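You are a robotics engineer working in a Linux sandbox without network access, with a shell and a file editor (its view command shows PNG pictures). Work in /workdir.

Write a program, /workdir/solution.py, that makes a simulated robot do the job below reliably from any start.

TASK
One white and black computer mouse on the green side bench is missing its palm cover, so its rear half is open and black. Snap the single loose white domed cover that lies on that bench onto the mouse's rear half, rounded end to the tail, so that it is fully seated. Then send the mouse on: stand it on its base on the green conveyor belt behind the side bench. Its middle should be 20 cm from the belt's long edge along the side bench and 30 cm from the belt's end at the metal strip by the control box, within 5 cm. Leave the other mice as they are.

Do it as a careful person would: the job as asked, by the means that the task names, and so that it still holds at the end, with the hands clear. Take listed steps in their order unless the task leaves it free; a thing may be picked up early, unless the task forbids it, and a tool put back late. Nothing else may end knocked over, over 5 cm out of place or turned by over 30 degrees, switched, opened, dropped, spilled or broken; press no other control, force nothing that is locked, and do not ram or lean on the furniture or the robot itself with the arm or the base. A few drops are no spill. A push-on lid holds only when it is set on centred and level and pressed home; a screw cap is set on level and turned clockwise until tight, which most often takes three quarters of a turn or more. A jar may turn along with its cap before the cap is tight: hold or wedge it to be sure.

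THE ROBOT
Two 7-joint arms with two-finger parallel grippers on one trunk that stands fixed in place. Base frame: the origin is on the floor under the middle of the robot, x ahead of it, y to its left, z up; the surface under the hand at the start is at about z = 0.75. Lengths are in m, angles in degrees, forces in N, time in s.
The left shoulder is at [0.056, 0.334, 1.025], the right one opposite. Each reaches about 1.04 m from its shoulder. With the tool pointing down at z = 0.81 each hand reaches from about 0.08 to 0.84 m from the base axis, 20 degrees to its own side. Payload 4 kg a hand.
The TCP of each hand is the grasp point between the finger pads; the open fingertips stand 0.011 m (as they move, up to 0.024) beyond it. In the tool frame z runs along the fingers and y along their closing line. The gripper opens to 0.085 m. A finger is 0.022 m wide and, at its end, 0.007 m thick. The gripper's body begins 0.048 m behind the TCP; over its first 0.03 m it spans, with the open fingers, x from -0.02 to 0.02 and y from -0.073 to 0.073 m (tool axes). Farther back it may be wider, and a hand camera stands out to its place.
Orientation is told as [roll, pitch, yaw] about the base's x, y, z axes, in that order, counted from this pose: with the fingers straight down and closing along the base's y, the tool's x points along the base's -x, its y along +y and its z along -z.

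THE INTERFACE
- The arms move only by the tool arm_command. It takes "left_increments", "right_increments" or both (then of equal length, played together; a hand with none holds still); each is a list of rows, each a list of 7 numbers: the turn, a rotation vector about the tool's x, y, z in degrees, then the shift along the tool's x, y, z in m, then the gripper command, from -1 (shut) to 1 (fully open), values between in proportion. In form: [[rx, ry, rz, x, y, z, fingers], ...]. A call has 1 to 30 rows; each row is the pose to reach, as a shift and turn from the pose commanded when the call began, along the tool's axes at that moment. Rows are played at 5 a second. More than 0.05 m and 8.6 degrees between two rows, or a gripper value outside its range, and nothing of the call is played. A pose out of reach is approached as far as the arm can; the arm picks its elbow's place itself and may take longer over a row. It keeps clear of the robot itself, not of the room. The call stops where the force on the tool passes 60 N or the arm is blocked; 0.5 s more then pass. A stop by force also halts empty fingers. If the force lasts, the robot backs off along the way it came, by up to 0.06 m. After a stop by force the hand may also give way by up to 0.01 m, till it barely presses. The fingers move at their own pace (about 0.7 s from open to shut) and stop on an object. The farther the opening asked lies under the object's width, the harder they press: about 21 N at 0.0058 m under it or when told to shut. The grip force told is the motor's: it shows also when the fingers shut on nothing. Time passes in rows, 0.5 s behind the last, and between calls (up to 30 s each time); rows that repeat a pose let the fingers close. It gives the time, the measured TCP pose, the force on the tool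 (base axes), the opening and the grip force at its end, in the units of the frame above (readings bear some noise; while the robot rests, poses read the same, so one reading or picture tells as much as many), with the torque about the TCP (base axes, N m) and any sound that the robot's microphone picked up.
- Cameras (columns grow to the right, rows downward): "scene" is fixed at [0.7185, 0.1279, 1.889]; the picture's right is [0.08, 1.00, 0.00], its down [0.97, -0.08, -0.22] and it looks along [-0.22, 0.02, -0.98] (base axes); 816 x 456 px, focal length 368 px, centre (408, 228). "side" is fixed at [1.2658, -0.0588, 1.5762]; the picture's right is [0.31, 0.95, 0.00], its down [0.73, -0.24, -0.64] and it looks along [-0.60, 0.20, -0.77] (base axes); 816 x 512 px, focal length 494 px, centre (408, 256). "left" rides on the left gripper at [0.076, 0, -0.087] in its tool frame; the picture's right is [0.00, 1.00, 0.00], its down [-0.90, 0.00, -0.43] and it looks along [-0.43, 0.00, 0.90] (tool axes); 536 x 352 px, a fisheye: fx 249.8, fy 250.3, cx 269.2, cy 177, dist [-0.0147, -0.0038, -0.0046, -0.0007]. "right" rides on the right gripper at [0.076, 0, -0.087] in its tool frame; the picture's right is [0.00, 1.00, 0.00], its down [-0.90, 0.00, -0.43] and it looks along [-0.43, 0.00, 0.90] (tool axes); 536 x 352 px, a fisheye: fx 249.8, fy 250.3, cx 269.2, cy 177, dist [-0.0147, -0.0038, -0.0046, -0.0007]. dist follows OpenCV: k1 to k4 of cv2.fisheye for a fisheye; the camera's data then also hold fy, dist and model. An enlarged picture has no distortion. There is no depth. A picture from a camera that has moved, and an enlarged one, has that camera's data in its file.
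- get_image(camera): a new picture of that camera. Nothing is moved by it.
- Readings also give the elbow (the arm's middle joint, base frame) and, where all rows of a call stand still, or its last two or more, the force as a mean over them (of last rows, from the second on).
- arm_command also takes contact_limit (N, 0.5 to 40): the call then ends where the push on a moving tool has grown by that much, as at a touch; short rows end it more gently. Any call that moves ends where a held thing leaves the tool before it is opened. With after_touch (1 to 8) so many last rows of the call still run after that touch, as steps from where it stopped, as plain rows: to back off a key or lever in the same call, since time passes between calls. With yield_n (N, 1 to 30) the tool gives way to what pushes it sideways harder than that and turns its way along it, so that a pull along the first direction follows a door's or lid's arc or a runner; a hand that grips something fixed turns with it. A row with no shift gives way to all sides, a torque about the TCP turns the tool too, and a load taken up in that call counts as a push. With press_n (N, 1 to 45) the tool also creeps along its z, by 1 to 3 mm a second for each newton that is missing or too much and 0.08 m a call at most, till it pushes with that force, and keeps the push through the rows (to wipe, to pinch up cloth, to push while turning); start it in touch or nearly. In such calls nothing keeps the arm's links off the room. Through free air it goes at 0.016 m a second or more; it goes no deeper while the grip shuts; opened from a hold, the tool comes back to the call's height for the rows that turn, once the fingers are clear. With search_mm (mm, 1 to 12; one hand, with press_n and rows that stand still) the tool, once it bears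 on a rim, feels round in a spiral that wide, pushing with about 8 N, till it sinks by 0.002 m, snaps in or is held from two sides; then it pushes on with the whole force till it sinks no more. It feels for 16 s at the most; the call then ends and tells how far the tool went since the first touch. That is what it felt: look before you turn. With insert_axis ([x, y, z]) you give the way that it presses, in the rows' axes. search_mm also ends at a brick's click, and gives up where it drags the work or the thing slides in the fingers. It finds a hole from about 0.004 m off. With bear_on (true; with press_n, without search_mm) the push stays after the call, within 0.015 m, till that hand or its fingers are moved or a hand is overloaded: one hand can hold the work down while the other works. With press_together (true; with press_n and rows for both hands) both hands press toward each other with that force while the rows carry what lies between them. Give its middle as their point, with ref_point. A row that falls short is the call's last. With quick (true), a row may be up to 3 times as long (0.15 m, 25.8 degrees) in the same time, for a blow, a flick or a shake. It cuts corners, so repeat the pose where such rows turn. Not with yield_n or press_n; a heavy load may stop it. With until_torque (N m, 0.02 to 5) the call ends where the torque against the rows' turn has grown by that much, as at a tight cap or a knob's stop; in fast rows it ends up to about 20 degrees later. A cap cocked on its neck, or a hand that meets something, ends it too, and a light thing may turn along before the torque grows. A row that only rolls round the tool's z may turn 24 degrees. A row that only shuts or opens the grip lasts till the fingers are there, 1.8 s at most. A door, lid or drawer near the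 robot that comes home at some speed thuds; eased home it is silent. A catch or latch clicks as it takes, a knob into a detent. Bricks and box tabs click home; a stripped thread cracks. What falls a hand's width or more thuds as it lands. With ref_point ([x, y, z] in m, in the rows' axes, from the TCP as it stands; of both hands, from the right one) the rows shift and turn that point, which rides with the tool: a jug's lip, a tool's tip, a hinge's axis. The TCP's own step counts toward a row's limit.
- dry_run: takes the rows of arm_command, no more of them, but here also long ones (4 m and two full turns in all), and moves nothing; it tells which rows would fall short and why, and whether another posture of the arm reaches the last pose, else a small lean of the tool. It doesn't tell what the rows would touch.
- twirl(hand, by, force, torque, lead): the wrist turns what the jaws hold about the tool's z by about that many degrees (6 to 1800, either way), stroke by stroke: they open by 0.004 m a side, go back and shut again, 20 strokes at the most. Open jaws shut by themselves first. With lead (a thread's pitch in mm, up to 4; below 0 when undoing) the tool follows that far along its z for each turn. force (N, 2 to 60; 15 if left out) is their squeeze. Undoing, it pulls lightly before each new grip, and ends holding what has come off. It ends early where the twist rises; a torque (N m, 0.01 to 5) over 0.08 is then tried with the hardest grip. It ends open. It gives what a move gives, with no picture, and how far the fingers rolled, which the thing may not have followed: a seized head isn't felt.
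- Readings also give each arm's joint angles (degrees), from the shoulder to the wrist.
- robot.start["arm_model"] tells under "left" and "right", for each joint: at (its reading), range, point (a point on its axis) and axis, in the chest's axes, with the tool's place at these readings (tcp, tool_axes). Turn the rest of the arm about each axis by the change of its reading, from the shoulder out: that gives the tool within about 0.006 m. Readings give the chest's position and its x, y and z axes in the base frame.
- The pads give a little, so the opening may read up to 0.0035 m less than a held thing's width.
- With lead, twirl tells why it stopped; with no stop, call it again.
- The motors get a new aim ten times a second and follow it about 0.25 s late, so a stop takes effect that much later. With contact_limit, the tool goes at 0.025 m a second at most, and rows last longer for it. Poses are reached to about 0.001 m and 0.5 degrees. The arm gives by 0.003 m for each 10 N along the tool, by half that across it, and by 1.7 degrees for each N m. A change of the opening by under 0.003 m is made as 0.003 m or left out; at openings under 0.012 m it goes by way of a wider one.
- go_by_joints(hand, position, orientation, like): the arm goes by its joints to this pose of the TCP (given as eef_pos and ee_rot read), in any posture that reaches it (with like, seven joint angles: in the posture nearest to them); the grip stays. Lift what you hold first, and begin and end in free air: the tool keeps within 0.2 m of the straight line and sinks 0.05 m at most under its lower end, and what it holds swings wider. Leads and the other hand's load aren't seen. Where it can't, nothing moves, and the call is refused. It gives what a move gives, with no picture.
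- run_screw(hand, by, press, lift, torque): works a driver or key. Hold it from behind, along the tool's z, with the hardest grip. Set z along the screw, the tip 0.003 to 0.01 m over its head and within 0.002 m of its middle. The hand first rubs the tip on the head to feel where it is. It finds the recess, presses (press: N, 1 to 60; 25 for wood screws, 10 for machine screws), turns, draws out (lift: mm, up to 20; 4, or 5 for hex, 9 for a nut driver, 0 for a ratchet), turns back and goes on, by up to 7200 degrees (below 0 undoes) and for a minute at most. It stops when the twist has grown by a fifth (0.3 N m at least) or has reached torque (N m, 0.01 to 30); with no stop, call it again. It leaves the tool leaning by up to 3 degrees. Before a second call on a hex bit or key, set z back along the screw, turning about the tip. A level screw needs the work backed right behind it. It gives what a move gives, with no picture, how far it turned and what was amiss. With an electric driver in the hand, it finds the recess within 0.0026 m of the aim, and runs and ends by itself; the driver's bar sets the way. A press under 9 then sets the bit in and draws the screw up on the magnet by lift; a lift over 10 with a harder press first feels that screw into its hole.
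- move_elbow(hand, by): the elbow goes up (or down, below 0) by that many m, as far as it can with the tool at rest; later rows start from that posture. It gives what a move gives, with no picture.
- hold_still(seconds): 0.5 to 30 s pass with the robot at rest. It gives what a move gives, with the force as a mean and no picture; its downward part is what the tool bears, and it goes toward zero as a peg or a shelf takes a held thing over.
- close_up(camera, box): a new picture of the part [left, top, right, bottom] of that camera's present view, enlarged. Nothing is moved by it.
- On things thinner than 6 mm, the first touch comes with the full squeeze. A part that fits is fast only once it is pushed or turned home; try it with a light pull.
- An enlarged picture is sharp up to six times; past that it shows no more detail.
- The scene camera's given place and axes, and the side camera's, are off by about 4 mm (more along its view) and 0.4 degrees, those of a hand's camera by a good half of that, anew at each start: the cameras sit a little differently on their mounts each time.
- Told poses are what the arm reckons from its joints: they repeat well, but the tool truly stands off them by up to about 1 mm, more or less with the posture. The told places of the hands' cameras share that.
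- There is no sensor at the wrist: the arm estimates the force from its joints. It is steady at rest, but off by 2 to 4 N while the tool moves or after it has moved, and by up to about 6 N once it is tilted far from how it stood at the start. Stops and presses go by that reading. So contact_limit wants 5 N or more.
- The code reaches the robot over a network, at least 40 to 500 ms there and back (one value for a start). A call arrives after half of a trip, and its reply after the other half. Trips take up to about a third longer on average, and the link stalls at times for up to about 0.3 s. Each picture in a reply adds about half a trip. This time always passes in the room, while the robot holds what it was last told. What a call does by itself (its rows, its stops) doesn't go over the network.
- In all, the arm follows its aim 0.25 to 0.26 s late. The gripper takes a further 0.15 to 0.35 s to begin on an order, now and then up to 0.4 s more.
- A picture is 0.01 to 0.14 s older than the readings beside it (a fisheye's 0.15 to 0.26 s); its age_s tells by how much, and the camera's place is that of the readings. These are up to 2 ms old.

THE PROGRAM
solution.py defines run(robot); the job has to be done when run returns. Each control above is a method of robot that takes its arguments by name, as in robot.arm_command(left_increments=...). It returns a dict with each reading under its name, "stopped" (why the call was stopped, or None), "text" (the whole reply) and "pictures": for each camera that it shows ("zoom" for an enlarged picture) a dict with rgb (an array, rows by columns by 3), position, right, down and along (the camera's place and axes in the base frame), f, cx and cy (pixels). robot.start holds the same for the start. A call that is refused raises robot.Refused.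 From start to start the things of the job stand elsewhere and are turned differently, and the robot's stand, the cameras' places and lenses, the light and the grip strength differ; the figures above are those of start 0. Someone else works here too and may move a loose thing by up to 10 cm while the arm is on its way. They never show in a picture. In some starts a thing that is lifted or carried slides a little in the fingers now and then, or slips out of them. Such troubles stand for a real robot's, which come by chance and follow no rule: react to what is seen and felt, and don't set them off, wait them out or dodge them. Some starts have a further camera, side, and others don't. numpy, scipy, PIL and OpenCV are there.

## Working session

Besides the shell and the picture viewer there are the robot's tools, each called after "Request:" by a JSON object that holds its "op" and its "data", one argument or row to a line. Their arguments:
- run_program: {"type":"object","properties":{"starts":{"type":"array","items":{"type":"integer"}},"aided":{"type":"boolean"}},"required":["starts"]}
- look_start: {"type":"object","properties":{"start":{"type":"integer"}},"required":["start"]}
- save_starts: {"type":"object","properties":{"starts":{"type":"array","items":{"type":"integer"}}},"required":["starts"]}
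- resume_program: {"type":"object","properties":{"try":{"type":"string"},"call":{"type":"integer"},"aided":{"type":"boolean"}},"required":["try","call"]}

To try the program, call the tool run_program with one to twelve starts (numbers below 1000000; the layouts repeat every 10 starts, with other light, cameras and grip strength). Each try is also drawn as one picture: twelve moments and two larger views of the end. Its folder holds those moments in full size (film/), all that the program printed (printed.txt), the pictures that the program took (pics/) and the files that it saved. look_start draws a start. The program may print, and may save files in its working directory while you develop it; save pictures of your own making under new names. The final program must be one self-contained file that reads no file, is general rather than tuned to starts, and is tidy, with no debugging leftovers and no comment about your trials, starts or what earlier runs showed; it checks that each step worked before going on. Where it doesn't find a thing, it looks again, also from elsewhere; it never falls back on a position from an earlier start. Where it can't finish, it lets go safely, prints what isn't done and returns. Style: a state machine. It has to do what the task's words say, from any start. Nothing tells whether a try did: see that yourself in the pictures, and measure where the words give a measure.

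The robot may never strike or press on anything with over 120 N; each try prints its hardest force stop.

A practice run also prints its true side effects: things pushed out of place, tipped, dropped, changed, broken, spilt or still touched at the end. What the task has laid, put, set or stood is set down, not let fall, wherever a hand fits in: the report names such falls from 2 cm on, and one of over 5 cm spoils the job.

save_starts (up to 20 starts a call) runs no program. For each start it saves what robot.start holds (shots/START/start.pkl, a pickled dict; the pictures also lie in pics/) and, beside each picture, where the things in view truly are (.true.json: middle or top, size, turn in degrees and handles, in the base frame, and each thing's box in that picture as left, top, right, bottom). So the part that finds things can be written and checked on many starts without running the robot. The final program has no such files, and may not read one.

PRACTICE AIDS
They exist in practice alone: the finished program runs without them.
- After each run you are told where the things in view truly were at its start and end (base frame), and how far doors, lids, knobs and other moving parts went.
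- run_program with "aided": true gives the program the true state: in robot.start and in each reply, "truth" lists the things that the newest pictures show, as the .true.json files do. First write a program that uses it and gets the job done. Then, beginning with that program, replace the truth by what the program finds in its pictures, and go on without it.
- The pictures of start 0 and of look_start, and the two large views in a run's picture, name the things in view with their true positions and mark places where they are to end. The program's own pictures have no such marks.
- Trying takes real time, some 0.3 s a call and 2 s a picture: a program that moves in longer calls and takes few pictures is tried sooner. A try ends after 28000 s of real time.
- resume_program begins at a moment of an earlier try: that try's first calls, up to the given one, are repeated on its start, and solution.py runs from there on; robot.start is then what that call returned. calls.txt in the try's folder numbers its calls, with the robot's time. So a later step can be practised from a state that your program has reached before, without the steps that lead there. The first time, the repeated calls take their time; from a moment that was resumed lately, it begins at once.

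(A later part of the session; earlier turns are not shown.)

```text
truly, at the start (base frame, m): finished mouse middle [0.506, 0.143, 0.769], turned -125.0 degrees; conveyor belt top [0.83, 0.25, 0.753], turned -90.0 degrees; frosted light guide middle [0.615, -0.215, 0.757], turned -81.0 degrees; white palm cover middle [0.44, -0.03, 0.762], turned -90.0 degrees; left mouse button middle [0.658, -0.024, 0.78], turned to -0.0 degrees (shut 0.0, open 1.0); frosted light guide middle [0.63, -0.238, 0.759], turned 0.0 degrees; yellow thumb button middle [0.668, -0.04, 0.775], slid to -0.0 (shut 0.0, open 0.001); frosted light guide middle [0.643, -0.225, 0.752], turned -157.0 degrees; frosted light guide middle [0.645, -0.239, 0.758], turned -134.0 degrees; scroll wheel middle [0.655, -0.004, 0.777], turned to -0.0 degrees (shut 0.0, open 360.0); yellow speed button middle [0.679, -0.011, 0.787], slid to -0.0 (shut 0.0, open 0.001); frosted light guide middle [0.648, -0.251, 0.76], turned -110.0 degrees; frosted light guide middle [0.655, -0.264, 0.77], turned -180.0 degrees; frosted light guide middle [0.67, -0.252, 0.767], turned 52.0 degrees; right mouse button middle [0.668, 0.011, 0.78], turned to -0.0 degrees (shut 0.0, open 1.0); frosted light guide middle [0.656, -0.268, 0.761], turned -111.0 degrees
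truly, at the end (base frame, m): finished mouse middle [0.779, 0.147, 0.772], turned -104.0 degrees; conveyor belt top [0.83, 0.25, 0.753], turned -90.0 degrees; bag of light guides middle [0.455, 0.5, 0.798], turned -90.0 degrees; left mouse button middle [0.653, 0.545, 0.78], turned to -0.0 degrees (shut 0.0, open 1.0); scroll wheel middle [0.649, 0.564, 0.777], turned to -0.0 degrees (shut 0.0, open 360.0); yellow speed button middle [0.673, 0.56, 0.787], slid to -0.0 (shut 0.0, open 0.001); right mouse button middle [0.66, 0.581, 0.78], turned to -0.0 degrees (shut 0.0, open 1.0); frosted light guide middle [0.693, 0.556, 0.781], turned -101.0 degrees; loose-covered mouse middle [0.682, 0.558, 0.772], turned -101.0 degrees; left mouse button middle [0.654, 0.639, 0.78], turned to -0.0 degrees (shut 0.0, open 1.0); yellow thumb button middle [0.664, 0.623, 0.775], slid to -0.0 (shut 0.0, open 0.001); white palm cover middle [0.72, 0.551, 0.777], turned -101.0 degrees; scroll wheel middle [0.65, 0.659, 0.777], turned to -0.0 degrees (shut 0.0, open 360.0); yellow speed button middle [0.674, 0.653, 0.787], slid to -0.0 (shut 0.0, open 0.001); frosted light guide middle [0.655, -0.264, 0.77], turned -180.0 degrees; frosted light guide middle [0.656, -0.268, 0.761], turned -111.0 degrees
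truly, parts that move: left mouse button turns from 0 (shut) to 1 (open) degrees: -0 at the start, -0 to -0 on the way, -0 at the end; yellow thumb button slides from 0 (shut) to 1 (open) mm: -0 at the start, -0 to -0 on the way, -0 at the end; scroll wheel turns from 0 (shut) to 360 (open) degrees: -0 at the start, -0 to -0 on the way, -0 at the end; yellow speed button slides from 0 (shut) to 1 (open) mm: -0 at the start, -0 to -0 on the way, -0 at the end; right mouse button turns from 0 (shut) to 1 (open) degrees: -0 at the start, -0 to -0 on the way, -0 at the end; left mouse button turns from 0 (shut) to 1 (open) degrees: -0 at the start, -0 to -0 on the way, -0 at the end; scroll wheel turns from 0 (shut) to 360 (open) degrees: -0 at the start, -0 to -0 on the way, -0 at the end; left mouse button turns from 0 (shut) to 1 (open) degrees: -0 at the start, -0 to -0 on the way, -0 at the end
Done: the cover is seated and the mouse stands on the belt.
locate_belt survey pickC alignC setC inspect pressC inspect pickM placeM checkM

start 305: the program ran to its end; ended at 82 s after 54 calls; force stops 0; side effects: none; picture: runs/029_start305/film.png
truly, at the start (base frame, m): finished mouse middle [0.565, 0.064, 0.769], turned 59.0 degrees; conveyor belt top [0.88, 0.2, 0.753], turned -90.0 degrees; white palm cover middle [0.49, -0.08, 0.762], turned -90.0 degrees; bag of light guides middle [0.505, 0.45, 0.798], turned -90.0 degrees; frosted light guide middle [0.555, 0.07, 0.778], turned 59.0 degrees; left mouse button middle [0.708, -0.074, 0.78], turned to -0.0 degrees (shut 0.0, open 1.0); right mouse button middle [0.578, 0.035, 0.777], turned to -0.0 degrees (shut 0.0, open 1.0); frosted light guide middle [0.665, -0.266, 0.757],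 turned -81.0 degrees; yellow speed button middle [0.573, 0.059, 0.784], slid to -0.0 (shut 0.0, open 0.001); yellow thumb button middle [0.591, 0.084, 0.772], slid to -0.0 (shut 0.0, open 0.001); scroll wheel middle [0.705, -0.054, 0.777], turned to -0.0 degrees (shut 0.0, open 360.0); yellow speed button middle [0.729, -0.061, 0.787], slid to -0.0 (shut 0.0, open 0.001); scroll wheel middle [0.594, 0.046, 0.774], turned to -0.0 degrees (shut 0.0, open 360.0); left mouse button middle [0.597, 0.066, 0.777], turned to -0.0 degrees (shut 0.0, open 1.0); right mouse button middle [0.718, -0.039, 0.78], turned to -0.0 degrees (shut 0.0, open 1.0); frosted light guide middle [0.68, -0.288, 0.759], turned 0.0 degrees
truly, at the end (base frame, m): finished mouse middle [0.836, 0.093, 0.772], turned 72.0 degrees; conveyor belt top [0.88, 0.2, 0.753], turned -90.0 degrees; bag of light guides middle [0.505, 0.45, 0.798], turned -90.0 degrees; left mouse button middle [0.703, 0.495, 0.78], turned to -0.0 degrees (shut 0.0, open 1.0); scroll wheel middle [0.699, 0.514, 0.777], turned to -0.0 degrees (shut 0.0, open 360.0); yellow speed button middle [0.723, 0.51, 0.787], slid to -0.0 (shut 0.0, open 0.001); right mouse button middle [0.71, 0.531, 0.78], turned to -0.0 degrees (shut 0.0, open 1.0); left mouse button middle [0.704, 0.589, 0.78], turned to -0.0 degrees (shut 0.0, open 1.0); frosted light guide middle [0.743, 0.506, 0.781], turned -101.0 degrees; yellow thumb button middle [0.714, 0.573, 0.775], slid to -0.0 (shut 0.0, open 0.001); loose-covered mouse middle [0.732, 0.508, 0.772], turned -101.0 degrees; scroll wheel middle [0.7, 0.609, 0.777], turned to -0.0 degrees (shut 0.0, open 360.0); frosted light guide middle [0.705, -0.314, 0.77], turned -180.0 degrees; frosted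 light guide middle [0.68, -0.288, 0.759], turned 0.0 degrees; yellow speed button middle [0.724, 0.603, 0.787], slid to -0.0 (shut 0.0, open 0.001); frosted light guide middle [0.706, -0.318, 0.761], turned -111.0 degrees
truly, parts that move: left mouse button turns from 0 (shut) to 1 (open) degrees: -0 at the start, -0 to -0 on the way, -0 at the end; right mouse button turns from 0 (shut) to 1 (open) degrees: -0 at the start, -0 to -0 on the way, -0 at the end; yellow speed button slides from 0 (shut) to 1 (open) mm: -0 at the start, -0 to -0 on the way, -0 at the end; yellow thumb button slides from 0 (shut) to 1 (open) mm: -0 at the start, -0 to -0 on the way, -0 at the end; scroll wheel turns from 0 (shut) to 360 (open) degrees: -0 at the start, -0 to -0 on the way, -0 at the end; scroll wheel turns from 0 (shut) to 360 (open) degrees: -0 at the start, -0 to -0 on the way, 0 at the end; left mouse button turns from 0 (shut) to 1 (open) degrees: -0 at the start, -0 to -0 on the way, -0 at the end; right mouse button turns from 0 (shut) to 1 (open) degrees: -0 at the start, -0 to -0 on the way, -0 at the end
Done: the cover is seated and the mouse stands on the belt.
locate_belt survey pickC alignC setC inspect pressC inspect pickM placeM checkM

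start 306: the program ran to its end; ended at 96 s after 57 calls; force stops 0; side effects: none; picture: runs/029_start306/film.png
truly, at the start (base frame, m): finished mouse middle [0.566, 0.001, 0.769], turned 63.0 degrees; conveyor belt top [0.88, 0.15, 0.753], turned -90.0 degrees; white palm cover middle [0.49, -0.13, 0.762], turned -90.0 degrees; frosted light guide middle [0.665, -0.315, 0.757], turned -81.0 degrees; frosted light guide middle [0.68, -0.338, 0.759], turned 0.0 degrees; right mouse button middle [0.581, -0.027, 0.777], turned to -0.0 degrees (shut 0.0, open 1.0); frosted light guide middle [0.693, -0.325, 0.752], turned -157.0 degrees; frosted light guide middle [0.695, -0.339, 0.758], turned -134.0 degrees; yellow speed button middle [0.574, -0.003, 0.784], slid to -0.0 (shut 0.0, open 0.001); left mouse button middle [0.708, -0.124, 0.78], turned to -0.0 degrees (shut 0.0, open 1.0); frosted light guide middle [0.698, -0.351, 0.76], turned -110.0 degrees; frosted light guide middle [0.556, 0.006, 0.778], turned 63.0 degrees; frosted light guide middle [0.705, -0.364, 0.77], turned -179.0 degrees; scroll wheel middle [0.596, -0.015, 0.774], turned to -0.0 degrees (shut 0.0, open 360.0); frosted light guide middle [0.706, -0.368, 0.761], turned -111.0 degrees; yellow speed button middle [0.729, -0.111, 0.787], slid to -0.0 (shut 0.0, open 0.001)
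truly, at the end (base frame, m): finished mouse middle [0.834, 0.048, 0.772], turned 71.0 degrees; conveyor belt top [0.88, 0.15, 0.753], turned -90.0 degrees; bag of light guides middle [0.505, 0.401, 0.798], turned -90.0 degrees; left mouse button middle [0.703, 0.445, 0.78], turned to -0.0 degrees (shut 0.0, open 1.0); right mouse button middle [0.71, 0.481, 0.78], turned to -0.0 degrees (shut 0.0, open 1.0); left mouse button middle [0.703, 0.539, 0.78], turned to -0.0 degrees (shut 0.0, open 1.0); scroll wheel middle [0.7, 0.559, 0.777], turned to -0.0 degrees (shut 0.0, open 360.0); frosted light guide middle [0.68, -0.338, 0.759], turned 0.0 degrees; frosted light guide middle [0.705, -0.364, 0.77], turned -179.0 degrees; frosted light guide middle [0.665, -0.315, 0.757], turned -81.0 degrees; frosted light guide middle [0.706, -0.368, 0.761], turned -111.0 degrees; right mouse button middle [0.712, 0.574, 0.78], turned to -0.0 degrees (shut 0.0, open 1.0); frosted light guide middle [0.698, -0.351, 0.76], turned -110.0 degrees; loose-covered mouse middle [0.732, 0.458, 0.772], turned -101.0 degrees; frosted light guide middle [0.695, -0.339, 0.758], turned -134.0 degrees; frosted light guide middle [0.72, -0.374, 0.762], turned -8.0 degrees
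truly, parts that move: right mouse button turns from 0 (shut) to 1 (open) degrees: -0 at the start, -0 to -0 on the way, -0 at the end; yellow speed button slides from 0 (shut) to 1 (open) mm: -0 at the start, -0 to -0 on the way, -0 at the end; left mouse button turns from 0 (shut) to 1 (open) degrees: -0 at the start, -0 to -0 on the way, -0 at the end; scroll wheel turns from 0 (shut) to 360 (open) degrees: -0 at the start, -0 to -0 on the way, -0 at the end; scroll wheel turns from 0 (shut) to 360 (open) degrees: -0 at the start, -0 to -0 on the way, -0 at the end; scroll wheel turns from 0 (shut) to 360 (open) degrees: -0 at the start, -0 to -0 on the way, -0 at the end; left mouse button turns from 0 (shut) to 1 (open) degrees: -0 at the start, -0 to -0 on the way, -0 at the end; left mouse button turns from 0 (shut) to 1 (open) degrees: -0 at the start, -0 to -0 on the way, -0 at the end
Done: the cover is seated and the mouse stands on the belt.
locate_belt survey pickC alignC setC inspect pressC inspect pickM placeM checkM

start 307: the program ran to its end; ended at 98 s after 61 calls; force stops 0; side effects: none; picture: runs/029_start307/film.png
truly, at the start (base frame, m): finished mouse middle [0.472, 0.05, 0.769], turned -141.0 degrees; conveyor belt top [0.83, 0.2, 0.753], turned -90.0 degrees; right mouse button middle [0.47, 0.082, 0.777], turned to -0.0 degrees (shut 0.0, open 1.0); yellow speed button middle [0.466, 0.057, 0.784], slid to -0.0 (shut 0.0, open 0.001); scroll wheel middle [0.451, 0.076, 0.774], turned to -0.0 degrees (shut 0.0, open 360.0); frosted light guide middle [0.479, 0.041, 0.778], turned -141.0 degrees; left mouse button middle [0.441, 0.059, 0.777], turned to -0.0 degrees (shut 0.0, open 1.0); yellow thumb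 button middle [0.441, 0.04, 0.772], slid to -0.0 (shut 0.0, open 0.001); white palm cover middle [0.44, -0.08, 0.762], turned -90.0 degrees; bag of light guides middle [0.455, 0.451, 0.798], turned -90.0 degrees; right mouse button middle [0.668, -0.039, 0.78], turned to -0.0 degrees (shut 0.0, open 1.0); scroll wheel middle [0.655, -0.054, 0.777], turned to -0.0 degrees (shut 0.0, open 360.0); left mouse button middle [0.658, -0.074, 0.78], turned to -0.0 degrees (shut 0.0, open 1.0); yellow speed button middle [0.679, -0.061, 0.787], slid to -0.0 (shut 0.0, open 0.001); yellow thumb button middle [0.668, -0.09, 0.775], slid to -0.0 (shut 0.0, open 0.001); frosted light guide middle [0.699, -0.066, 0.781], turned -105.0 degrees
truly, at the end (base frame, m): finished mouse middle [0.784, 0.098, 0.772], turned -109.0 degrees; conveyor belt top [0.83, 0.2, 0.753], turned -90.0 degrees; bag of light guides middle [0.455, 0.451, 0.798], turned -90.0 degrees; left mouse button middle [0.653, 0.495, 0.78], turned to -0.0 degrees (shut 0.0, open 1.0); scroll wheel middle [0.648, 0.515, 0.777], turned to -0.0 degrees (shut 0.0, open 360.0); yellow speed button middle [0.673, 0.51, 0.787], slid to -0.0 (shut 0.0, open 0.001); yellow thumb button middle [0.664, 0.48, 0.775], slid to -0.0 (shut 0.0, open 0.001); right mouse button middle [0.66, 0.531, 0.78], turned to -0.0 degrees (shut 0.0, open 1.0); left mouse button middle [0.653, 0.589, 0.78], turned to -0.0 degrees (shut 0.0, open 1.0); loose-covered mouse middle [0.682, 0.508, 0.772], turned -101.0 degrees; yellow thumb button middle [0.664, 0.573, 0.775], slid to -0.0 (shut 0.0, open 0.001); scroll wheel middle [0.65, 0.609, 0.777], turned to -0.0 degrees (shut 0.0, open 360.0); yellow speed button middle [0.674, 0.603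, 0.787], slid to -0.0 (shut 0.0, open 0.001); frosted light guide middle [0.655, -0.314, 0.77], turned -179.0 degrees; frosted light guide middle [0.656, -0.318, 0.761], turned -111.0 degrees; frosted light guide middle [0.63, -0.288, 0.759], turned 0.0 degrees
truly, parts that move: right mouse button turns from 0 (shut) to 1 (open) degrees: -0 at the start, -0 to -0 on the way, -0 at the end; yellow speed button slides from 0 (shut) to 1 (open) mm: -0 at the start, -0 to -0 on the way, -0 at the end; scroll wheel turns from 0 (shut) to 360 (open) degrees: -0 at the start, -0 to -0 on the way, 0 at the end; left mouse button turns from 0 (shut) to 1 (open) degrees: -0 at the start, -0 to -0 on the way, -0 at the end; yellow thumb button slides from 0 (shut) to 1 (open) mm: -0 at the start, -0 to -0 on the way, -0 at the end; right mouse button turns from 0 (shut) to 1 (open) degrees: -0 at the start, -0 to -0 on the way, -0 at the end; scroll wheel turns from 0 (shut) to 360 (open) degrees: -0 at the start, -0 to -0 on the way, -0 at the end; left mouse button turns from 0 (shut) to 1 (open) degrees: -0 at the start, -0 to -0 on the way, -0 at the end
Done: the cover is seated and the mouse stands on the belt.
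locate_belt survey pickC alignC setC inspect pressC inspect pickM placeM checkM

start 308: the program ran to its end; ended at 96 s after 61 calls; force stops 0; side effects: none; picture: runs/029_start308/film.png
truly, at the start (base frame, m): finished mouse middle [0.484, 0.094, 0.769], turned 156.0 degrees; conveyor belt top [0.83, 0.2, 0.753], turned -90.0 degrees; white palm cover middle [0.44, -0.08, 0.762], turned -90.0 degrees; frosted light guide middle [0.615, -0.265, 0.757], turned -81.0 degrees; left mouse button middle [0.658, -0.074, 0.78], turned to -0.0 degrees (shut 0.0, open 1.0); yellow thumb button middle [0.668, -0.09, 0.775], slid to -0.0 (shut 0.0, open 0.001); frosted light guide middle [0.63, -0.288, 0.759], turned 0.0 degrees; frosted light guide middle [0.643, -0.275, 0.752], turned -157.0 degrees; left mouse button middle [0.478, 0.126, 0.777], turned to -0.0 degrees (shut 0.0, open 1.0); scroll wheel middle [0.655, -0.054, 0.777], turned to -0.0 degrees (shut 0.0, open 360.0); frosted light guide middle [0.645, -0.289, 0.758], turned -134.0 degrees; bag of light guides middle [0.455, 0.45, 0.798], turned -90.0 degrees; yellow speed button middle [0.679, -0.061, 0.787], slid to -0.0 (shut 0.0, open 0.001); scroll wheel middle [0.498, 0.126, 0.774], turned to -0.0 degrees (shut 0.0, open 360.0); frosted light guide middle [0.648, -0.301, 0.76], turned -110.0 degrees; yellow speed button middle [0.488, 0.103, 0.784], slid to -0.0 (shut 0.0, open 0.001)
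truly, at the end (base frame, m): finished mouse middle [0.776, 0.102, 0.772], turned -108.0 degrees; conveyor belt top [0.83, 0.2, 0.753], turned -90.0 degrees; bag of light guides middle [0.455, 0.45, 0.798], turned -90.0 degrees; left mouse button middle [0.653, 0.495, 0.78], turned to -0.0 degrees (shut 0.0, open 1.0); scroll wheel middle [0.649, 0.514, 0.777], turned to -0.0 degrees (shut 0.0, open 360.0); yellow speed button middle [0.673, 0.51, 0.787], slid to -0.0 (shut 0.0, open 0.001); right mouse button middle [0.66, 0.531, 0.78], turned to -0.0 degrees (shut 0.0, open 1.0); frosted light guide middle [0.693, 0.506, 0.781], turned -101.0 degrees; left mouse button middle [0.654, 0.589, 0.78], turned to -0.0 degrees (shut 0.0, open 1.0); loose-covered mouse middle [0.682, 0.508, 0.772], turned -101.0 degrees; yellow thumb button middle [0.664, 0.573, 0.775], slid to -0.0 (shut 0.0, open 0.001); scroll wheel middle [0.65, 0.609, 0.777], turned to -0.0 degrees (shut 0.0, open 360.0); frosted light guide middle [0.655, -0.314, 0.77], turned -180.0 degrees; yellow speed button middle [0.674, 0.603, 0.787], slid to -0.0 (shut 0.0, open 0.001); frosted light guide middle [0.656, -0.318, 0.761], turned -111.0 degrees; frosted light guide middle [0.63, -0.288, 0.759], turned 0.0 degrees
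truly, parts that move: left mouse button turns from 0 (shut) to 1 (open) degrees: -0 at the start, -0 to -0 on the way, -0 at the end; yellow thumb button slides from 0 (shut) to 1 (open) mm: -0 at the start, -0 to -0 on the way, -0 at the end; left mouse button turns from 0 (shut) to 1 (open) degrees: -0 at the start, -0 to -0 on the way, -0 at the end; scroll wheel turns from 0 (shut) to 360 (open) degrees: -0 at the start, -0 to -0 on the way, -0 at the end; yellow speed button slides from 0 (shut) to 1 (open) mm: -0 at the start, -0 to -0 on the way, -0 at the end; scroll wheel turns from 0 (shut) to 360 (open) degrees: -0 at the start, -0 to -0 on the way, -0 at the end; left mouse button turns from 0 (shut) to 1 (open) degrees: -0 at the start, -0 to -0 on the way, -0 at the end; scroll wheel turns from 0 (shut) to 360 (open) degrees: -0 at the start, -0 to -0 on the way, -0 at the end
Done: the cover is seated and the mouse stands on the belt.
locate_belt survey pickC alignC setC inspect pressC inspect pickM placeM checkM

start 309: the program ran to its end; ended at 105 s after 55 calls; force stops 0; side effects: none; picture: runs/029_start309/film.png
truly, at the start (base frame, m): finished mouse middle [0.457, 0.1, 0.769], turned 12.0 degrees; conveyor belt top [0.83, 0.2, 0.753], turned -90.0 degrees; bag of light guides middle [0.455, 0.45, 0.798], turned -90.0 degrees; left mouse button middle [0.653, 0.495, 0.78], turned to -0.0 degrees (shut 0.0, open 1.0); yellow thumb button middle [0.664, 0.48, 0.775], slid to -0.0 (shut 0.0, open 0.001); yellow speed button middle [0.673, 0.51, 0.787], slid to -0.0 (shut 0.0, open 0.001); scroll wheel middle [0.649, 0.514, 0.777], turned to -0.0 degrees (shut 0.0, open 360.0); frosted light guide middle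 [0.693, 0.506, 0.781], turned -101.0 degrees; right mouse button middle [0.66, 0.531, 0.78], turned to -0.0 degrees (shut 0.0, open 1.0); loose-covered mouse middle [0.682, 0.508, 0.772], turned -101.0 degrees; white palm cover middle [0.44, -0.08, 0.762], turned -90.0 degrees; white palm cover middle [0.72, 0.501, 0.777], turned -101.0 degrees; left mouse button middle [0.658, -0.074, 0.78], turned to -0.0 degrees (shut 0.0, open 1.0); frosted light guide middle [0.615, -0.265, 0.757], turned -81.0 degrees; scroll wheel middle [0.655, -0.054, 0.777], turned to -0.0 degrees (shut 0.0, open 360.0); yellow speed button middle [0.679, -0.061, 0.787], slid to -0.0 (shut 0.0, open 0.001)
truly, at the end (base frame, m): finished mouse middle [0.782, 0.107, 0.772], turned 72.0 degrees; conveyor belt top [0.83, 0.2, 0.753], turned -90.0 degrees; bag of light guides middle [0.455, 0.45, 0.798], turned -90.0 degrees; left mouse button middle [0.653, 0.495, 0.78], turned to -0.0 degrees (shut 0.0, open 1.0); scroll wheel middle [0.649, 0.514, 0.777], turned to -0.0 degrees (shut 0.0, open 360.0); yellow speed button middle [0.673, 0.51, 0.787], slid to -0.0 (shut 0.0, open 0.001); yellow thumb button middle [0.664, 0.48, 0.775], slid to -0.0 (shut 0.0, open 0.001); right mouse button middle [0.66, 0.531, 0.78], turned to -0.0 degrees (shut 0.0, open 1.0); frosted light guide middle [0.693, 0.506, 0.781], turned -101.0 degrees; left mouse button middle [0.654, 0.589, 0.78], turned to -0.0 degrees (shut 0.0, open 1.0); loose-covered mouse middle [0.682, 0.508, 0.772], turned -101.0 degrees; yellow thumb button middle [0.664, 0.573, 0.775], slid to -0.0 (shut 0.0, open 0.001); scroll wheel middle [0.65, 0.609, 0.777], turned to -0.0 degrees (shut 0.0, open 360.0); yellow speed button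 middle [0.674, 0.603, 0.787], slid to -0.0 (shut 0.0, open 0.001); frosted light guide middle [0.655, -0.314, 0.77], turned -180.0 degrees; white palm cover middle [0.72, 0.501, 0.777], turned -101.0 degrees
truly, parts that move: left mouse button turns from 0 (shut) to 1 (open) degrees: -0 at the start, -0 to -0 on the way, -0 at the end; yellow thumb button slides from 0 (shut) to 1 (open) mm: -0 at the start, -0 to -0 on the way, -0 at the end; yellow speed button slides from 0 (shut) to 1 (open) mm: -0 at the start, -0 to -0 on the way, -0 at the end; scroll wheel turns from 0 (shut) to 360 (open) degrees: -0 at the start, -0 to -0 on the way, -0 at the end; right mouse button turns from 0 (shut) to 1 (open) degrees: -0 at the start, -0 to -0 on the way, -0 at the end; left mouse button turns from 0 (shut) to 1 (open) degrees: -0 at the start, -0 to -0 on the way, -0 at the end; scroll wheel turns from 0 (shut) to 360 (open) degrees: -0 at the start, -0 to -0 on the way, -0 at the end; right mouse button turns from 0 (shut) to 1 (open) degrees: -0 at the start, -0 to -0 on the way, -0 at the end
Done: the cover is seated and the mouse stands on the belt.
locate_belt survey pickC alignC setC inspect pressC inspect pickM placeM checkM

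start 310: the program ran to its end; ended at 92 s after 54 calls; force stops 0; side effects: none; picture: runs/029_start310/film.png
truly, at the start (base frame, m): finished mouse middle [0.476, 0.127, 0.769], turned 75.0 degrees; conveyor belt top [0.83, 0.25, 0.753], turned -90.0 degrees; bag of light guides middle [0.455, 0.5, 0.798], turned -90.0 degrees; frosted light guide middle [0.615, -0.215, 0.757], turned -81.0 degrees; frosted light guide middle [0.63, -0.238, 0.759], turned 0.0 degrees; white palm cover middle [0.44, -0.03, 0.762], turned -90.0 degrees; frosted light guide middle [0.643, -0.225, 0.752], turned -157.0 degrees; frosted light guide middle [0.645, -0.239, 0.758], turned -134.0 degrees; frosted light guide middle [0.655, -0.264, 0.77], turned -180.0 degrees; frosted light guide middle [0.648, -0.251, 0.76], turned -110.0 degrees; left mouse button middle [0.658, -0.024, 0.78], turned to -0.0 degrees (shut 0.0, open 1.0); frosted light guide middle [0.67, -0.252, 0.767], turned 52.0 degrees; frosted light guide middle [0.656, -0.268, 0.761], turned -111.0 degrees; yellow thumb button middle [0.668, -0.04, 0.775], slid to -0.0 (shut 0.0, open 0.001); left mouse button middle [0.653, 0.545, 0.78], turned to -0.0 degrees (shut 0.0, open 1.0); yellow thumb button middle [0.664, 0.53, 0.775], slid to -0.0 (shut 0.0, open 0.001)
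truly, at the end (base frame, m): finished mouse middle [0.777, 0.152, 0.772], turned 75.0 degrees; conveyor belt top [0.83, 0.25, 0.753], turned -90.0 degrees; bag of light guides middle [0.455, 0.5, 0.798], turned -90.0 degrees; left mouse button middle [0.653, 0.545, 0.78], turned to -0.0 degrees (shut 0.0, open 1.0); scroll wheel middle [0.649, 0.564, 0.777], turned to -0.0 degrees (shut 0.0, open 360.0); right mouse button middle [0.66, 0.581, 0.78], turned to -0.0 degrees (shut 0.0, open 1.0); loose-covered mouse middle [0.682, 0.558, 0.772], turned -101.0 degrees; left mouse button middle [0.654, 0.639, 0.78], turned to -0.0 degrees (shut 0.0, open 1.0); yellow thumb button middle [0.664, 0.623, 0.775], slid to -0.0 (shut 0.0, open 0.001); white palm cover middle [0.72, 0.551, 0.777], turned -101.0 degrees; scroll wheel middle [0.65, 0.659, 0.777], turned to -0.0 degrees (shut 0.0, open 360.0); yellow speed button middle [0.674, 0.653, 0.787], slid to -0.0 (shut 0.0, open 0.001); frosted light guide middle [0.655, -0.264, 0.77], turned -180.0 degrees; frosted light guide middle [0.656, -0.268, 0.761], turned -111.0 degrees; frosted light guide middle [0.67, -0.275, 0.762], turned -8.0 degrees; frosted light guide middle [0.63, -0.238, 0.759], turned 0.0 degrees
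truly, parts that move: left mouse button turns from 0 (shut) to 1 (open) degrees: -0 at the start, -0 to -0 on the way, -0 at the end; yellow thumb button slides from 0 (shut) to 1 (open) mm: -0 at the start, -0 to -0 on the way, -0 at the end; left mouse button turns from 0 (shut) to 1 (open) degrees: -0 at the start, -0 to -0 on the way, -0 at the end; left mouse button turns from 0 (shut) to 1 (open) degrees: -0 at the start, -0 to -0 on the way, -0 at the end; scroll wheel turns from 0 (shut) to 360 (open) degrees: -0 at the start, -0 to -0 on the way, -0 at the end; yellow speed button slides from 0 (shut) to 1 (open) mm: -0 at the start, -0 to -0 on the way, -0 at the end; scroll wheel turns from 0 (shut) to 360 (open) degrees: -0 at the start, -0 to -0 on the way, -0 at the end; right mouse button turns from 0 (shut) to 1 (open) degrees: -0 at the start, -0 to -0 on the way, -0 at the end
Done: the cover is seated and the mouse stands on the belt.
locate_belt survey pickC alignC setC inspect pressC inspect pickM placeM checkM

start 311: the program ran to its end; ended at 89 s after 59 calls; force stops 0; side effects: none; picture: runs/029_start311/film.png
truly, at the start (base frame, m): finished mouse middle [0.469, 0.036, 0.769], turned 98.0 degrees; conveyor belt top [0.83, 0.15, 0.753], turned -90.0 degrees; left mouse button middle [0.492, 0.058, 0.777], turned to -0.0 degrees (shut 0.0, open 1.0); yellow thumb button middle [0.476, 0.068, 0.772], slid to -0.0 (shut 0.0, open 0.001); yellow speed button middle [0.478, 0.037, 0.784], slid to -0.0 (shut 0.0, open 0.001); scroll wheel middle [0.503, 0.041, 0.774], turned to -0.0 degrees (shut 0.0, open 360.0); frosted light guide middle [0.458, 0.034, 0.778], turned 98.0 degrees; right mouse button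 middle [0.497, 0.022, 0.777], turned to -0.0 degrees (shut 0.0, open 1.0); white palm cover middle [0.44, -0.13, 0.762], turned -90.0 degrees; left mouse button middle [0.658, -0.124, 0.78], turned to -0.0 degrees (shut 0.0, open 1.0); scroll wheel middle [0.655, -0.104, 0.777], turned to -0.0 degrees (shut 0.0, open 360.0); yellow speed button middle [0.679, -0.111, 0.787], slid to -0.0 (shut 0.0, open 0.001); right mouse button middle [0.668, -0.089, 0.78], turned to -0.0 degrees (shut 0.0, open 1.0); frosted light guide middle [0.699, -0.116, 0.781], turned -105.0 degrees; bag of light guides middle [0.455, 0.4, 0.798], turned -90.0 degrees; frosted light guide middle [0.615, -0.315, 0.757], turned -81.0 degrees
truly, at the end (base frame, m): finished mouse middle [0.787, 0.046, 0.772], turned 68.0 degrees; conveyor belt top [0.83, 0.15, 0.753], turned -90.0 degrees; bag of light guides middle [0.455, 0.4, 0.798], turned -90.0 degrees; scroll wheel middle [0.649, 0.464, 0.777], turned to -0.0 degrees (shut 0.0, open 360.0); left mouse button middle [0.653, 0.445, 0.78], turned to -0.0 degrees (shut 0.0, open 1.0); right mouse button middle [0.66, 0.481, 0.78], turned to -0.0 degrees (shut 0.0, open 1.0); yellow speed button middle [0.673, 0.46, 0.787], slid to -0.0 (shut 0.0, open 0.001); yellow thumb button middle [0.664, 0.43, 0.775], slid to -0.0 (shut 0.0, open 0.001); left mouse button middle [0.654, 0.539, 0.78], turned to -0.0 degrees (shut 0.0, open 1.0); yellow thumb button middle [0.664, 0.523, 0.775], slid to -0.0 (shut 0.0, open 0.001); scroll wheel middle [0.65, 0.559, 0.777], turned to -0.0 degrees (shut 0.0, open 360.0); frosted light guide middle [0.693, 0.456, 0.781], turned -101.0 degrees; yellow speed button middle [0.674, 0.553, 0.787], slid to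 -0.0 (shut 0.0, open 0.001); frosted light guide middle [0.655, -0.364, 0.77], turned -180.0 degrees; frosted light guide middle [0.63, -0.338, 0.759], turned 0.0 degrees; loose-covered mouse middle [0.682, 0.458, 0.772], turned -101.0 degrees
truly, parts that move: left mouse button turns from 0 (shut) to 1 (open) degrees: -0 at the start, -0 to -0 on the way, -0 at the end; yellow thumb button slides from 0 (shut) to 1 (open) mm: -0 at the start, -0 to -0 on the way, -0 at the end; yellow speed button slides from 0 (shut) to 1 (open) mm: -0 at the start, -0 to -0 on the way, -0 at the end; scroll wheel turns from 0 (shut) to 360 (open) degrees: -0 at the start, -0 to -0 on the way, -0 at the end; right mouse button turns from 0 (shut) to 1 (open) degrees: -0 at the start, -0 to -0 on the way, -0 at the end; left mouse button turns from 0 (shut) to 1 (open) degrees: -0 at the start, -0 to -0 on the way, -0 at the end; scroll wheel turns from 0 (shut) to 360 (open) degrees: -0 at the start, -0 to -0 on the way, -0 at the end; right mouse button turns from 0 (shut) to 1 (open) degrees: -0 at the start, -0 to -0 on the way, -0 at the end
Done: the cover is seated and the mouse stands on the belt.
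locate_belt survey pickC alignC setC inspect pressC inspect pickM placeM checkM

start 312: the program ran to its end; ended at 95 s after 60 calls; force stops 0; side effects: none; picture: runs/029_start312/film.png
truly, at the start (base frame, m): finished mouse middle [0.53, 0.085, 0.769], turned 31.0 degrees; conveyor belt top [0.83, 0.2, 0.753], turned -90.0 degrees; white palm cover middle [0.44, -0.08, 0.762], turned -90.0 degrees; frosted light guide middle [0.615, -0.265, 0.757], turned -81.0 degrees; frosted light guide middle [0.63, -0.288, 0.759], turned 0.0 degrees; frosted light guide middle [0.643, -0.275, 0.752], turned -157.0 degrees; frosted light guide middle [0.645, -0.289, 0.758], turned -134.0 degrees; frosted light guide middle [0.655, -0.314, 0.77], turned -180.0 degrees; frosted light guide middle [0.648, -0.301, 0.76], turned -110.0 degrees; left mouse button middle [0.658, -0.074, 0.78], turned to -0.0 degrees (shut 0.0, open 1.0); frosted light guide middle [0.67, -0.302, 0.767], turned 52.0 degrees; frosted light guide middle [0.656, -0.318, 0.761], turned -111.0 degrees; scroll wheel middle [0.655, -0.054, 0.777], turned to -0.0 degrees (shut 0.0, open 360.0); bag of light guides middle [0.455, 0.45, 0.798], turned -90.0 degrees; yellow speed button middle [0.679, -0.061, 0.787], slid to -0.0 (shut 0.0, open 0.001); frosted light guide middle [0.524, 0.094, 0.778], turned 31.0 degrees
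truly, at the end (base frame, m): finished mouse middle [0.797, 0.102, 0.772], turned 73.0 degrees; conveyor belt top [0.83, 0.2, 0.753], turned -90.0 degrees; bag of light guides middle [0.455, 0.45, 0.798], turned -90.0 degrees; left mouse button middle [0.653, 0.495, 0.78], turned to -0.0 degrees (shut 0.0, open 1.0); scroll wheel middle [0.649, 0.514, 0.777], turned to -0.0 degrees (shut 0.0, open 360.0); yellow speed button middle [0.673, 0.51, 0.787], slid to -0.0 (shut 0.0, open 0.001); yellow thumb button middle [0.664, 0.48, 0.775], slid to -0.0 (shut 0.0, open 0.001); right mouse button middle [0.66, 0.531, 0.78], turned to -0.0 degrees (shut 0.0, open 1.0); left mouse button middle [0.654, 0.589, 0.78], turned to -0.0 degrees (shut 0.0, open 1.0); loose-covered mouse middle [0.682, 0.508, 0.772], turned -101.0 degrees; yellow thumb button middle [0.664, 0.573, 0.775], slid to -0.0 (shut 0.0, open 0.001); scroll wheel middle [0.65, 0.609, 0.777], turned to -0.0 degrees (shut 0.0, open 360.0); yellow speed button middle [0.674, 0.603, 0.787], slid to -0.0 (shut 0.0, open 0.001); frosted light guide middle [0.655, -0.314, 0.77], turned -180.0 degrees; frosted light guide middle [0.656, -0.318, 0.761], turned -111.0 degrees; frosted light guide middle [0.63, -0.288, 0.759], turned 0.0 degrees
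truly, parts that move: left mouse button turns from 0 (shut) to 1 (open) degrees: -0 at the start, -0 to -0 on the way, -0 at the end; scroll wheel turns from 0 (shut) to 360 (open) degrees: -0 at the start, -0 to -0 on the way, -0 at the end; yellow speed button slides from 0 (shut) to 1 (open) mm: -0 at the start, -0 to -0 on the way, -0 at the end; left mouse button turns from 0 (shut) to 1 (open) degrees: -0 at the start, -0 to -0 on the way, -0 at the end; left mouse button turns from 0 (shut) to 1 (open) degrees: -0 at the start, -0 to -0 on the way, -0 at the end; yellow thumb button slides from 0 (shut) to 1 (open) mm: -0 at the start, -0 to -0 on the way, -0 at the end; right mouse button turns from 0 (shut) to 1 (open) degrees: -0 at the start, -0 to -0 on the way, -0 at the end; scroll wheel turns from 0 (shut) to 360 (open) degrees: -0 at the start, -0 to -0 on the way, -0 at the end
Done: the cover is seated and the mouse stands on the belt.
locate_belt survey pickC alignC setC inspect pressC inspect pickM placeM checkM
```

```bash
cd /workdir && python3 dev/an.py 029; grep -h "white" runs/029*/log.txt | awk '{print $2}' | sort -n | sed -n '1p;$p'; grep -h SUM runs/029*/log.txt | sed 's/.*goal/goal/'; grep -c snap runs/029*/log.txt
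```

```text
301 24N gap65.3 c0.76 n0.85 -0.1,0.5,1.3 -0.1,0.4,1.3 -0.2,-0.0,0.0
302 24N gap65.2 c0.77 n0.82 -0.3,-0.0,1.5 -0.0,0.1,1.0 -0.2,0.2,0.3
303 40N gap65.2 c0.81 n0.84 -0.4,0.1,1.6 -0.2,0.5,1.5 -0.2,-0.0,-0.1
304 28N gap65.1 c0.73 n0.78 0.3,0.7,0.6 -0.1,0.5,1.4 -0.2,-0.1,-0.4
305 40N gap65.2 c0.78 n0.88 -0.4,-0.4,1.5 -0.4,-0.3,1.7 -0.3,-0.0,0.0
306 38N gap64.5 c0.76 n0.81 -0.6,-0.1,1.6 -0.6,-0.2,1.5 -0.4,0.2,0.3 align_:c0.76(-1,3,-2)
307 43N gap65.6 c0.75 n0.80 -0.1,-0.1,1.7 -0.3,-0.1,1.2 -0.3,-0.6,-0.6
308 29N gap65.7 c0.72 n0.84 -0.0,0.1,1.6 -0.1,-0.1,1.1 -0.1,-0.1,-0.1
309 29N gap64.4 c0.69 n0.82 -0.3,-0.3,1.5 0.2,-0.3,1.7 -0.4,0.0,0.4
310 19N gap65.5 c0.77 n0.77 -0.8,0.7,2.1 -0.4,0.4,1.6 0.9,-0.2,0.6
311 22N gap64.4 c0.75 n0.84 -0.6,-0.2,1.3 -1.1,-0.1,1.1 0.2,0.3,0.1
312 22N gap65.6 c0.70 n0.84 -0.9,-0.5,1.7 -0.9,-0.1,1.7 -0.5,0.0,0.4
89
244
goal [788.  50. 753.] t 115.3
goal [784. 102. 753.] t 98.2
goal [784. 102. 753.] t 94.2
goal [780. 146. 753.] t 116.0
goal [836.  94. 753.] t 82.4
goal [832.  50. 753.] t 95.6
goal [784.  98. 753.] t 97.6
goal [780. 102. 753.] t 95.8
goal [784. 106. 753.] t 105.1
goal [776. 154. 753.] t 92.4
goal [788.  46. 753.] t 88.8
goal [796. 102. 753.] t 94.8
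runs/029_start301/log.txt:1
runs/029_start302/log.txt:1
runs/029_start303/log.txt:1
runs/029_start304/log.txt:1
runs/029_start305/log.txt:1
runs/029_start306/log.txt:1
runs/029_start307/log.txt:1
runs/029_start308/log.txt:1
runs/029_start309/log.txt:1
runs/029_start310/log.txt:1
runs/029_start311/log.txt:1
runs/029_start312/log.txt:1
```

View /workdir/runs/029_start312/film.png

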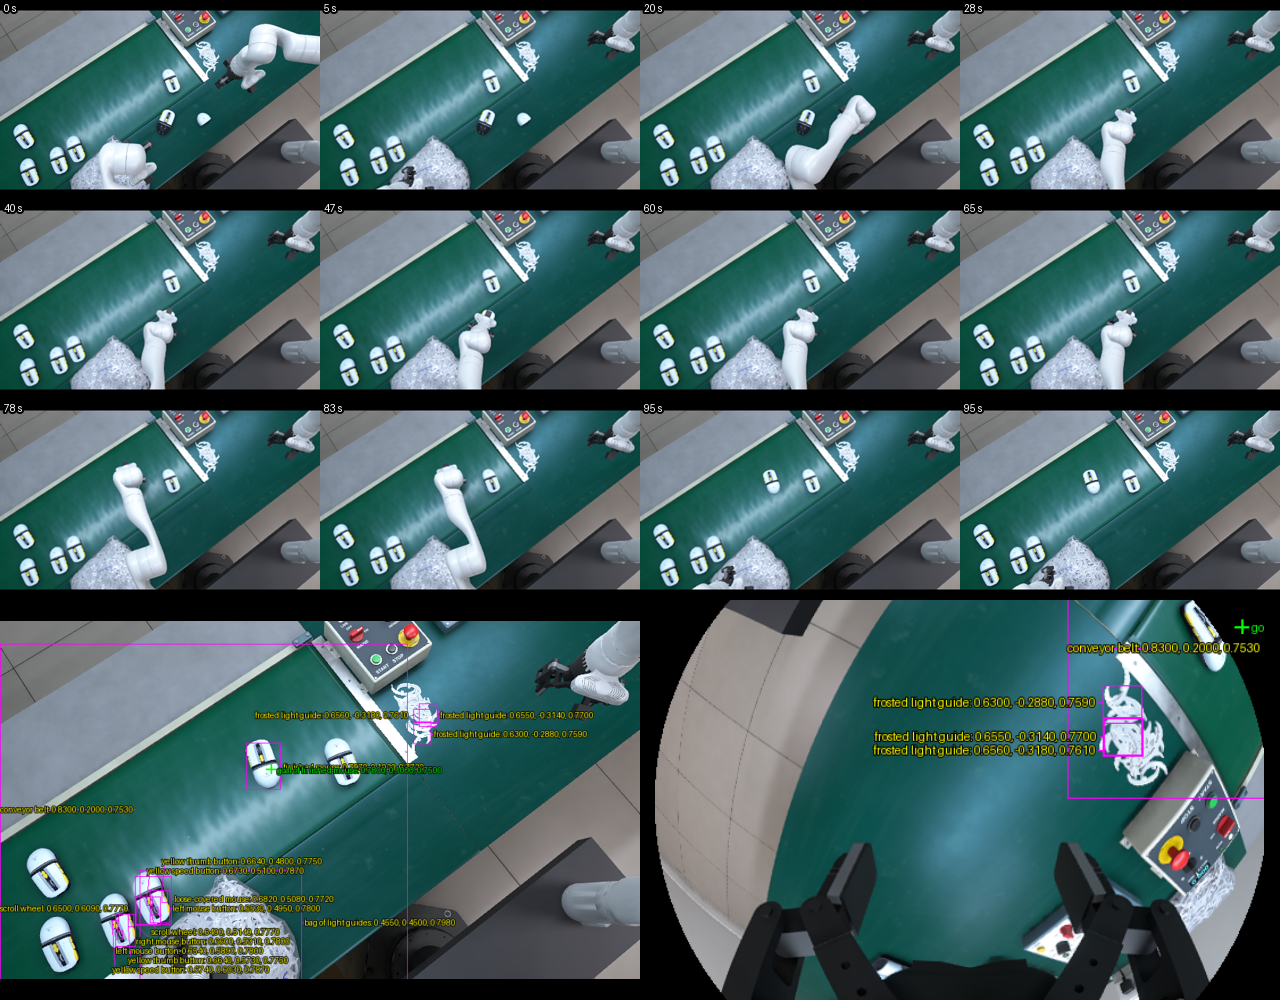

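```bash
cd /workdir && for d in runs/029*; do echo -n "${d#*start}: "; grep -h "white" $d/log.txt | awk '{printf "%s ",$2}'; echo; done; f=$(grep -l "white 89" runs/029*/log.txt); echo $f; grep -v '^  mv' $f | cut -c1-120; ls $(dirname $f)/pics | head -40
```

```text
301: 167 202 151 192 153 174 142 182 185 124 186 161 190 162 184 188 201 
302: 179 215 170 192 151 175 190 134 199 167 193 158 173 193 183 
303: 183 196 148 167 164 162 158 152 169 186 178 193 153 162 146 
304: 218 214 182 201 185 188 194 189 189 225 182 244 179 176 162 
305: 202 203 133 155 157 189 163 131 159 161 160 162 149 170 167 
306: 188 202 131 152 125 165 119 165 161 125 145 143 159 138 155 166 152 
307: 180 222 163 193 180 202 170 189 186 175 195 206 197 218 189 197 188 
308: 189 234 155 177 177 190 182 183 183 171 185 191 188 191 195 184 151 
309: 184 186 161 168 148 168 178 151 159 164 173 174 169 170 183 
310: 178 188 157 151 145 165 160 147 161 151 151 124 141 158 152 
311: 193 224 154 213 154 195 151 192 209 147 178 176 190 194 168 188 164 
312: 148 159 101 128 90 129 92 125 129 89 127 110 140 117 118 137 139 
runs/029_start312/log.txt
ST locate_belt
ST survey
  pick_out - [414.4 -77.3 731.0|0.0 -8.6 -0.7]
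  pick_out [529.7 93.1 750.0|0.0 0.0 120.8] [405.1 -72.4 731.0|0.0 -8.6 0.4]
ST pick_cover
  white 148
  ms cover 0.93 [406.2 -81.1 730.5|-0.1 -8.7 -0.5] d [-8.2 -3.8  0.8]
  white 159
  ms cover 0.83 [406.2 -81.1 730.6|-0.1 -8.9 -0.5] d [-0.1  0.1 -0.2]
ST align_cover
  white 101
  ms cover 0.80 [530.3 94.5 786.9|0.3 -0.4 120.6] d [ 0.1 -1.6 -0. ]
  white 128
  ms nose 0.90 [529.4 86.1 748.6|-0.2 0.1 120.4] d [-5.8  4.1 -1.4]
  white 90
  ms cover 0.75 [529.1 86.6 791.0|0.2 -0.0 120.7] d [ 0.1 -0.1  1.4]
  white 129
  ms nose 0.84 [529.5 86.4 750.2|-0.2 0.1 120.3] d [ 0.2 -0.   0.2]
  white 92
  ms cover 0.70 [529.9 86.2 767.8|-1.1 0.3 120.0] d [-0.1  0.2 -0. ]
  white 125
  ms nose 0.87 [529.6 86.3 749.8|-0.1 0.2 120.3] d [-0.1  0.  -0.1]
ST set_cover
  white 129
  ms nose 0.85 [529.1 86.9 749.8|-0.1 0.1 119.7] d [ 0.8  0.4 -0.1]
  white 89
  ms cover 0.80 [529.5 86.8 750.8|0.4 -1.3 119.7] d [-0.7 -0.   0.7]
  both True [-0.9 -0.5  1.7] [ 0.5 -1.4  0. ]
ST inspect
  white 127
  ms nose 0.84 [529.3 87.1 750.4|-0.2 0.2 119.7] d [ 0.2 -0.2  0.5]
  white 110
  ms cover 0.82 [530.3 86.9 751.3|-0.3 -0.4 120.6] d [-0.9 -0.1  1.7]
  both True [-0.9 -0.1  1.7] [-0.  -0.6  1. ]
ST press_cover
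ST inspect
  white 140
  ms nose 0.89 [529.4 86.7 749.8|-0.1 0.1 119.6] d [-0.3  0.3 -0.1]
  white 117
  ms cover 0.86 [530.0 86.7 750.1|-0.3 -0.3 120.3] d [-0.5  0.   0.4]
  both True [-0.5  0.   0.4] [-0.2 -0.5  0.7]
ST pick_mouse
  white 118
  ms nose 0.85 [529.9 87.0 750.9|-0.1 0.1 119.5] d [ 0.  -0.5  0.9]
  white 137
  ms nose 0.85 [529.5 86.7 749.3|-0.1 0.2 119.6] d [ 0.   0.5 -0.6]
ST place_mouse
ST check_mouse
  white 139
  ms nose 0.85 [795.9 101.9 752.6|-0.3 0.2 162.6] d [-0.3 -0.4  2.7]
Done: the cover is seated and the mouse stands on the belt.
SUM {'locate_belt': 1, 'survey': 1, 'pick_cover': 1, 'align_cover': 1, 'set_cover': 1, 'inspect': 2, 'press_cover': 1, '
000_left.json
000_left.png
000_right.json
000_right.png
000_scene.json
000_scene.png
000_side.json
000_side.png
004_side.json
004_side.png
005_zoom.json
005_zoom.png
006_zoom.json
006_zoom.png
010_zoom.json
010_zoom.png
012_zoom.json
012_zoom.png
020_zoom.json
020_zoom.png
021_zoom.json
021_zoom.png
023_zoom.json
023_zoom.png
024_zoom.json
024_zoom.png
026_zoom.json
026_zoom.png
027_zoom.json
027_zoom.png
031_zoom.json
031_zoom.png
032_zoom.json
032_zoom.png
037_zoom.json
037_zoom.png
038_zoom.json
038_zoom.png
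050_zoom.json
050_zoom.png
```

```bash
cd /workdir && cat dev/mont.py; python3 - <<'E'
from PIL import Image
import glob
fs=[f'runs/029_start312/pics/{n}_zoom.png' for n in('010','020','023','026','032','037')]+[f'runs/029_start304/pics/'+f.split('/')[-1] for f in sorted(glob.glob('runs/029_start304/pics/*zoom.png'))[3:6]]
W=Image.new('RGB',(1200,900))
for i,f in enumerate(fs):
    im=Image.open(f); im.thumbnail((400,300)); W.paste(im,(i%3*400,i//3*300))
W.save('/tmp/m.png')
E
```

```text
import sys
from PIL import Image
def mont(files, out, cols=3, w=536):
    ims=[Image.open(f).convert('RGB') if isinstance(f,str) else Image.fromarray(f) for f in files]
    ims=[i.resize((w,int(i.height*w/i.width)),Image.LANCZOS) if i.width!=w else i for i in ims]
    h=max(i.height for i in ims); rows=(len(ims)+cols-1)//cols
    W=Image.new('RGB',(w*cols,h*rows))
    for k,i in enumerate(ims): W.paste(i,((k%cols)*w,(k//cols)*h))
    W.save(out)
if __name__=='__main__':
    mont(sys.argv[4:],sys.argv[1],int(sys.argv[2]),int(sys.argv[3]))
```

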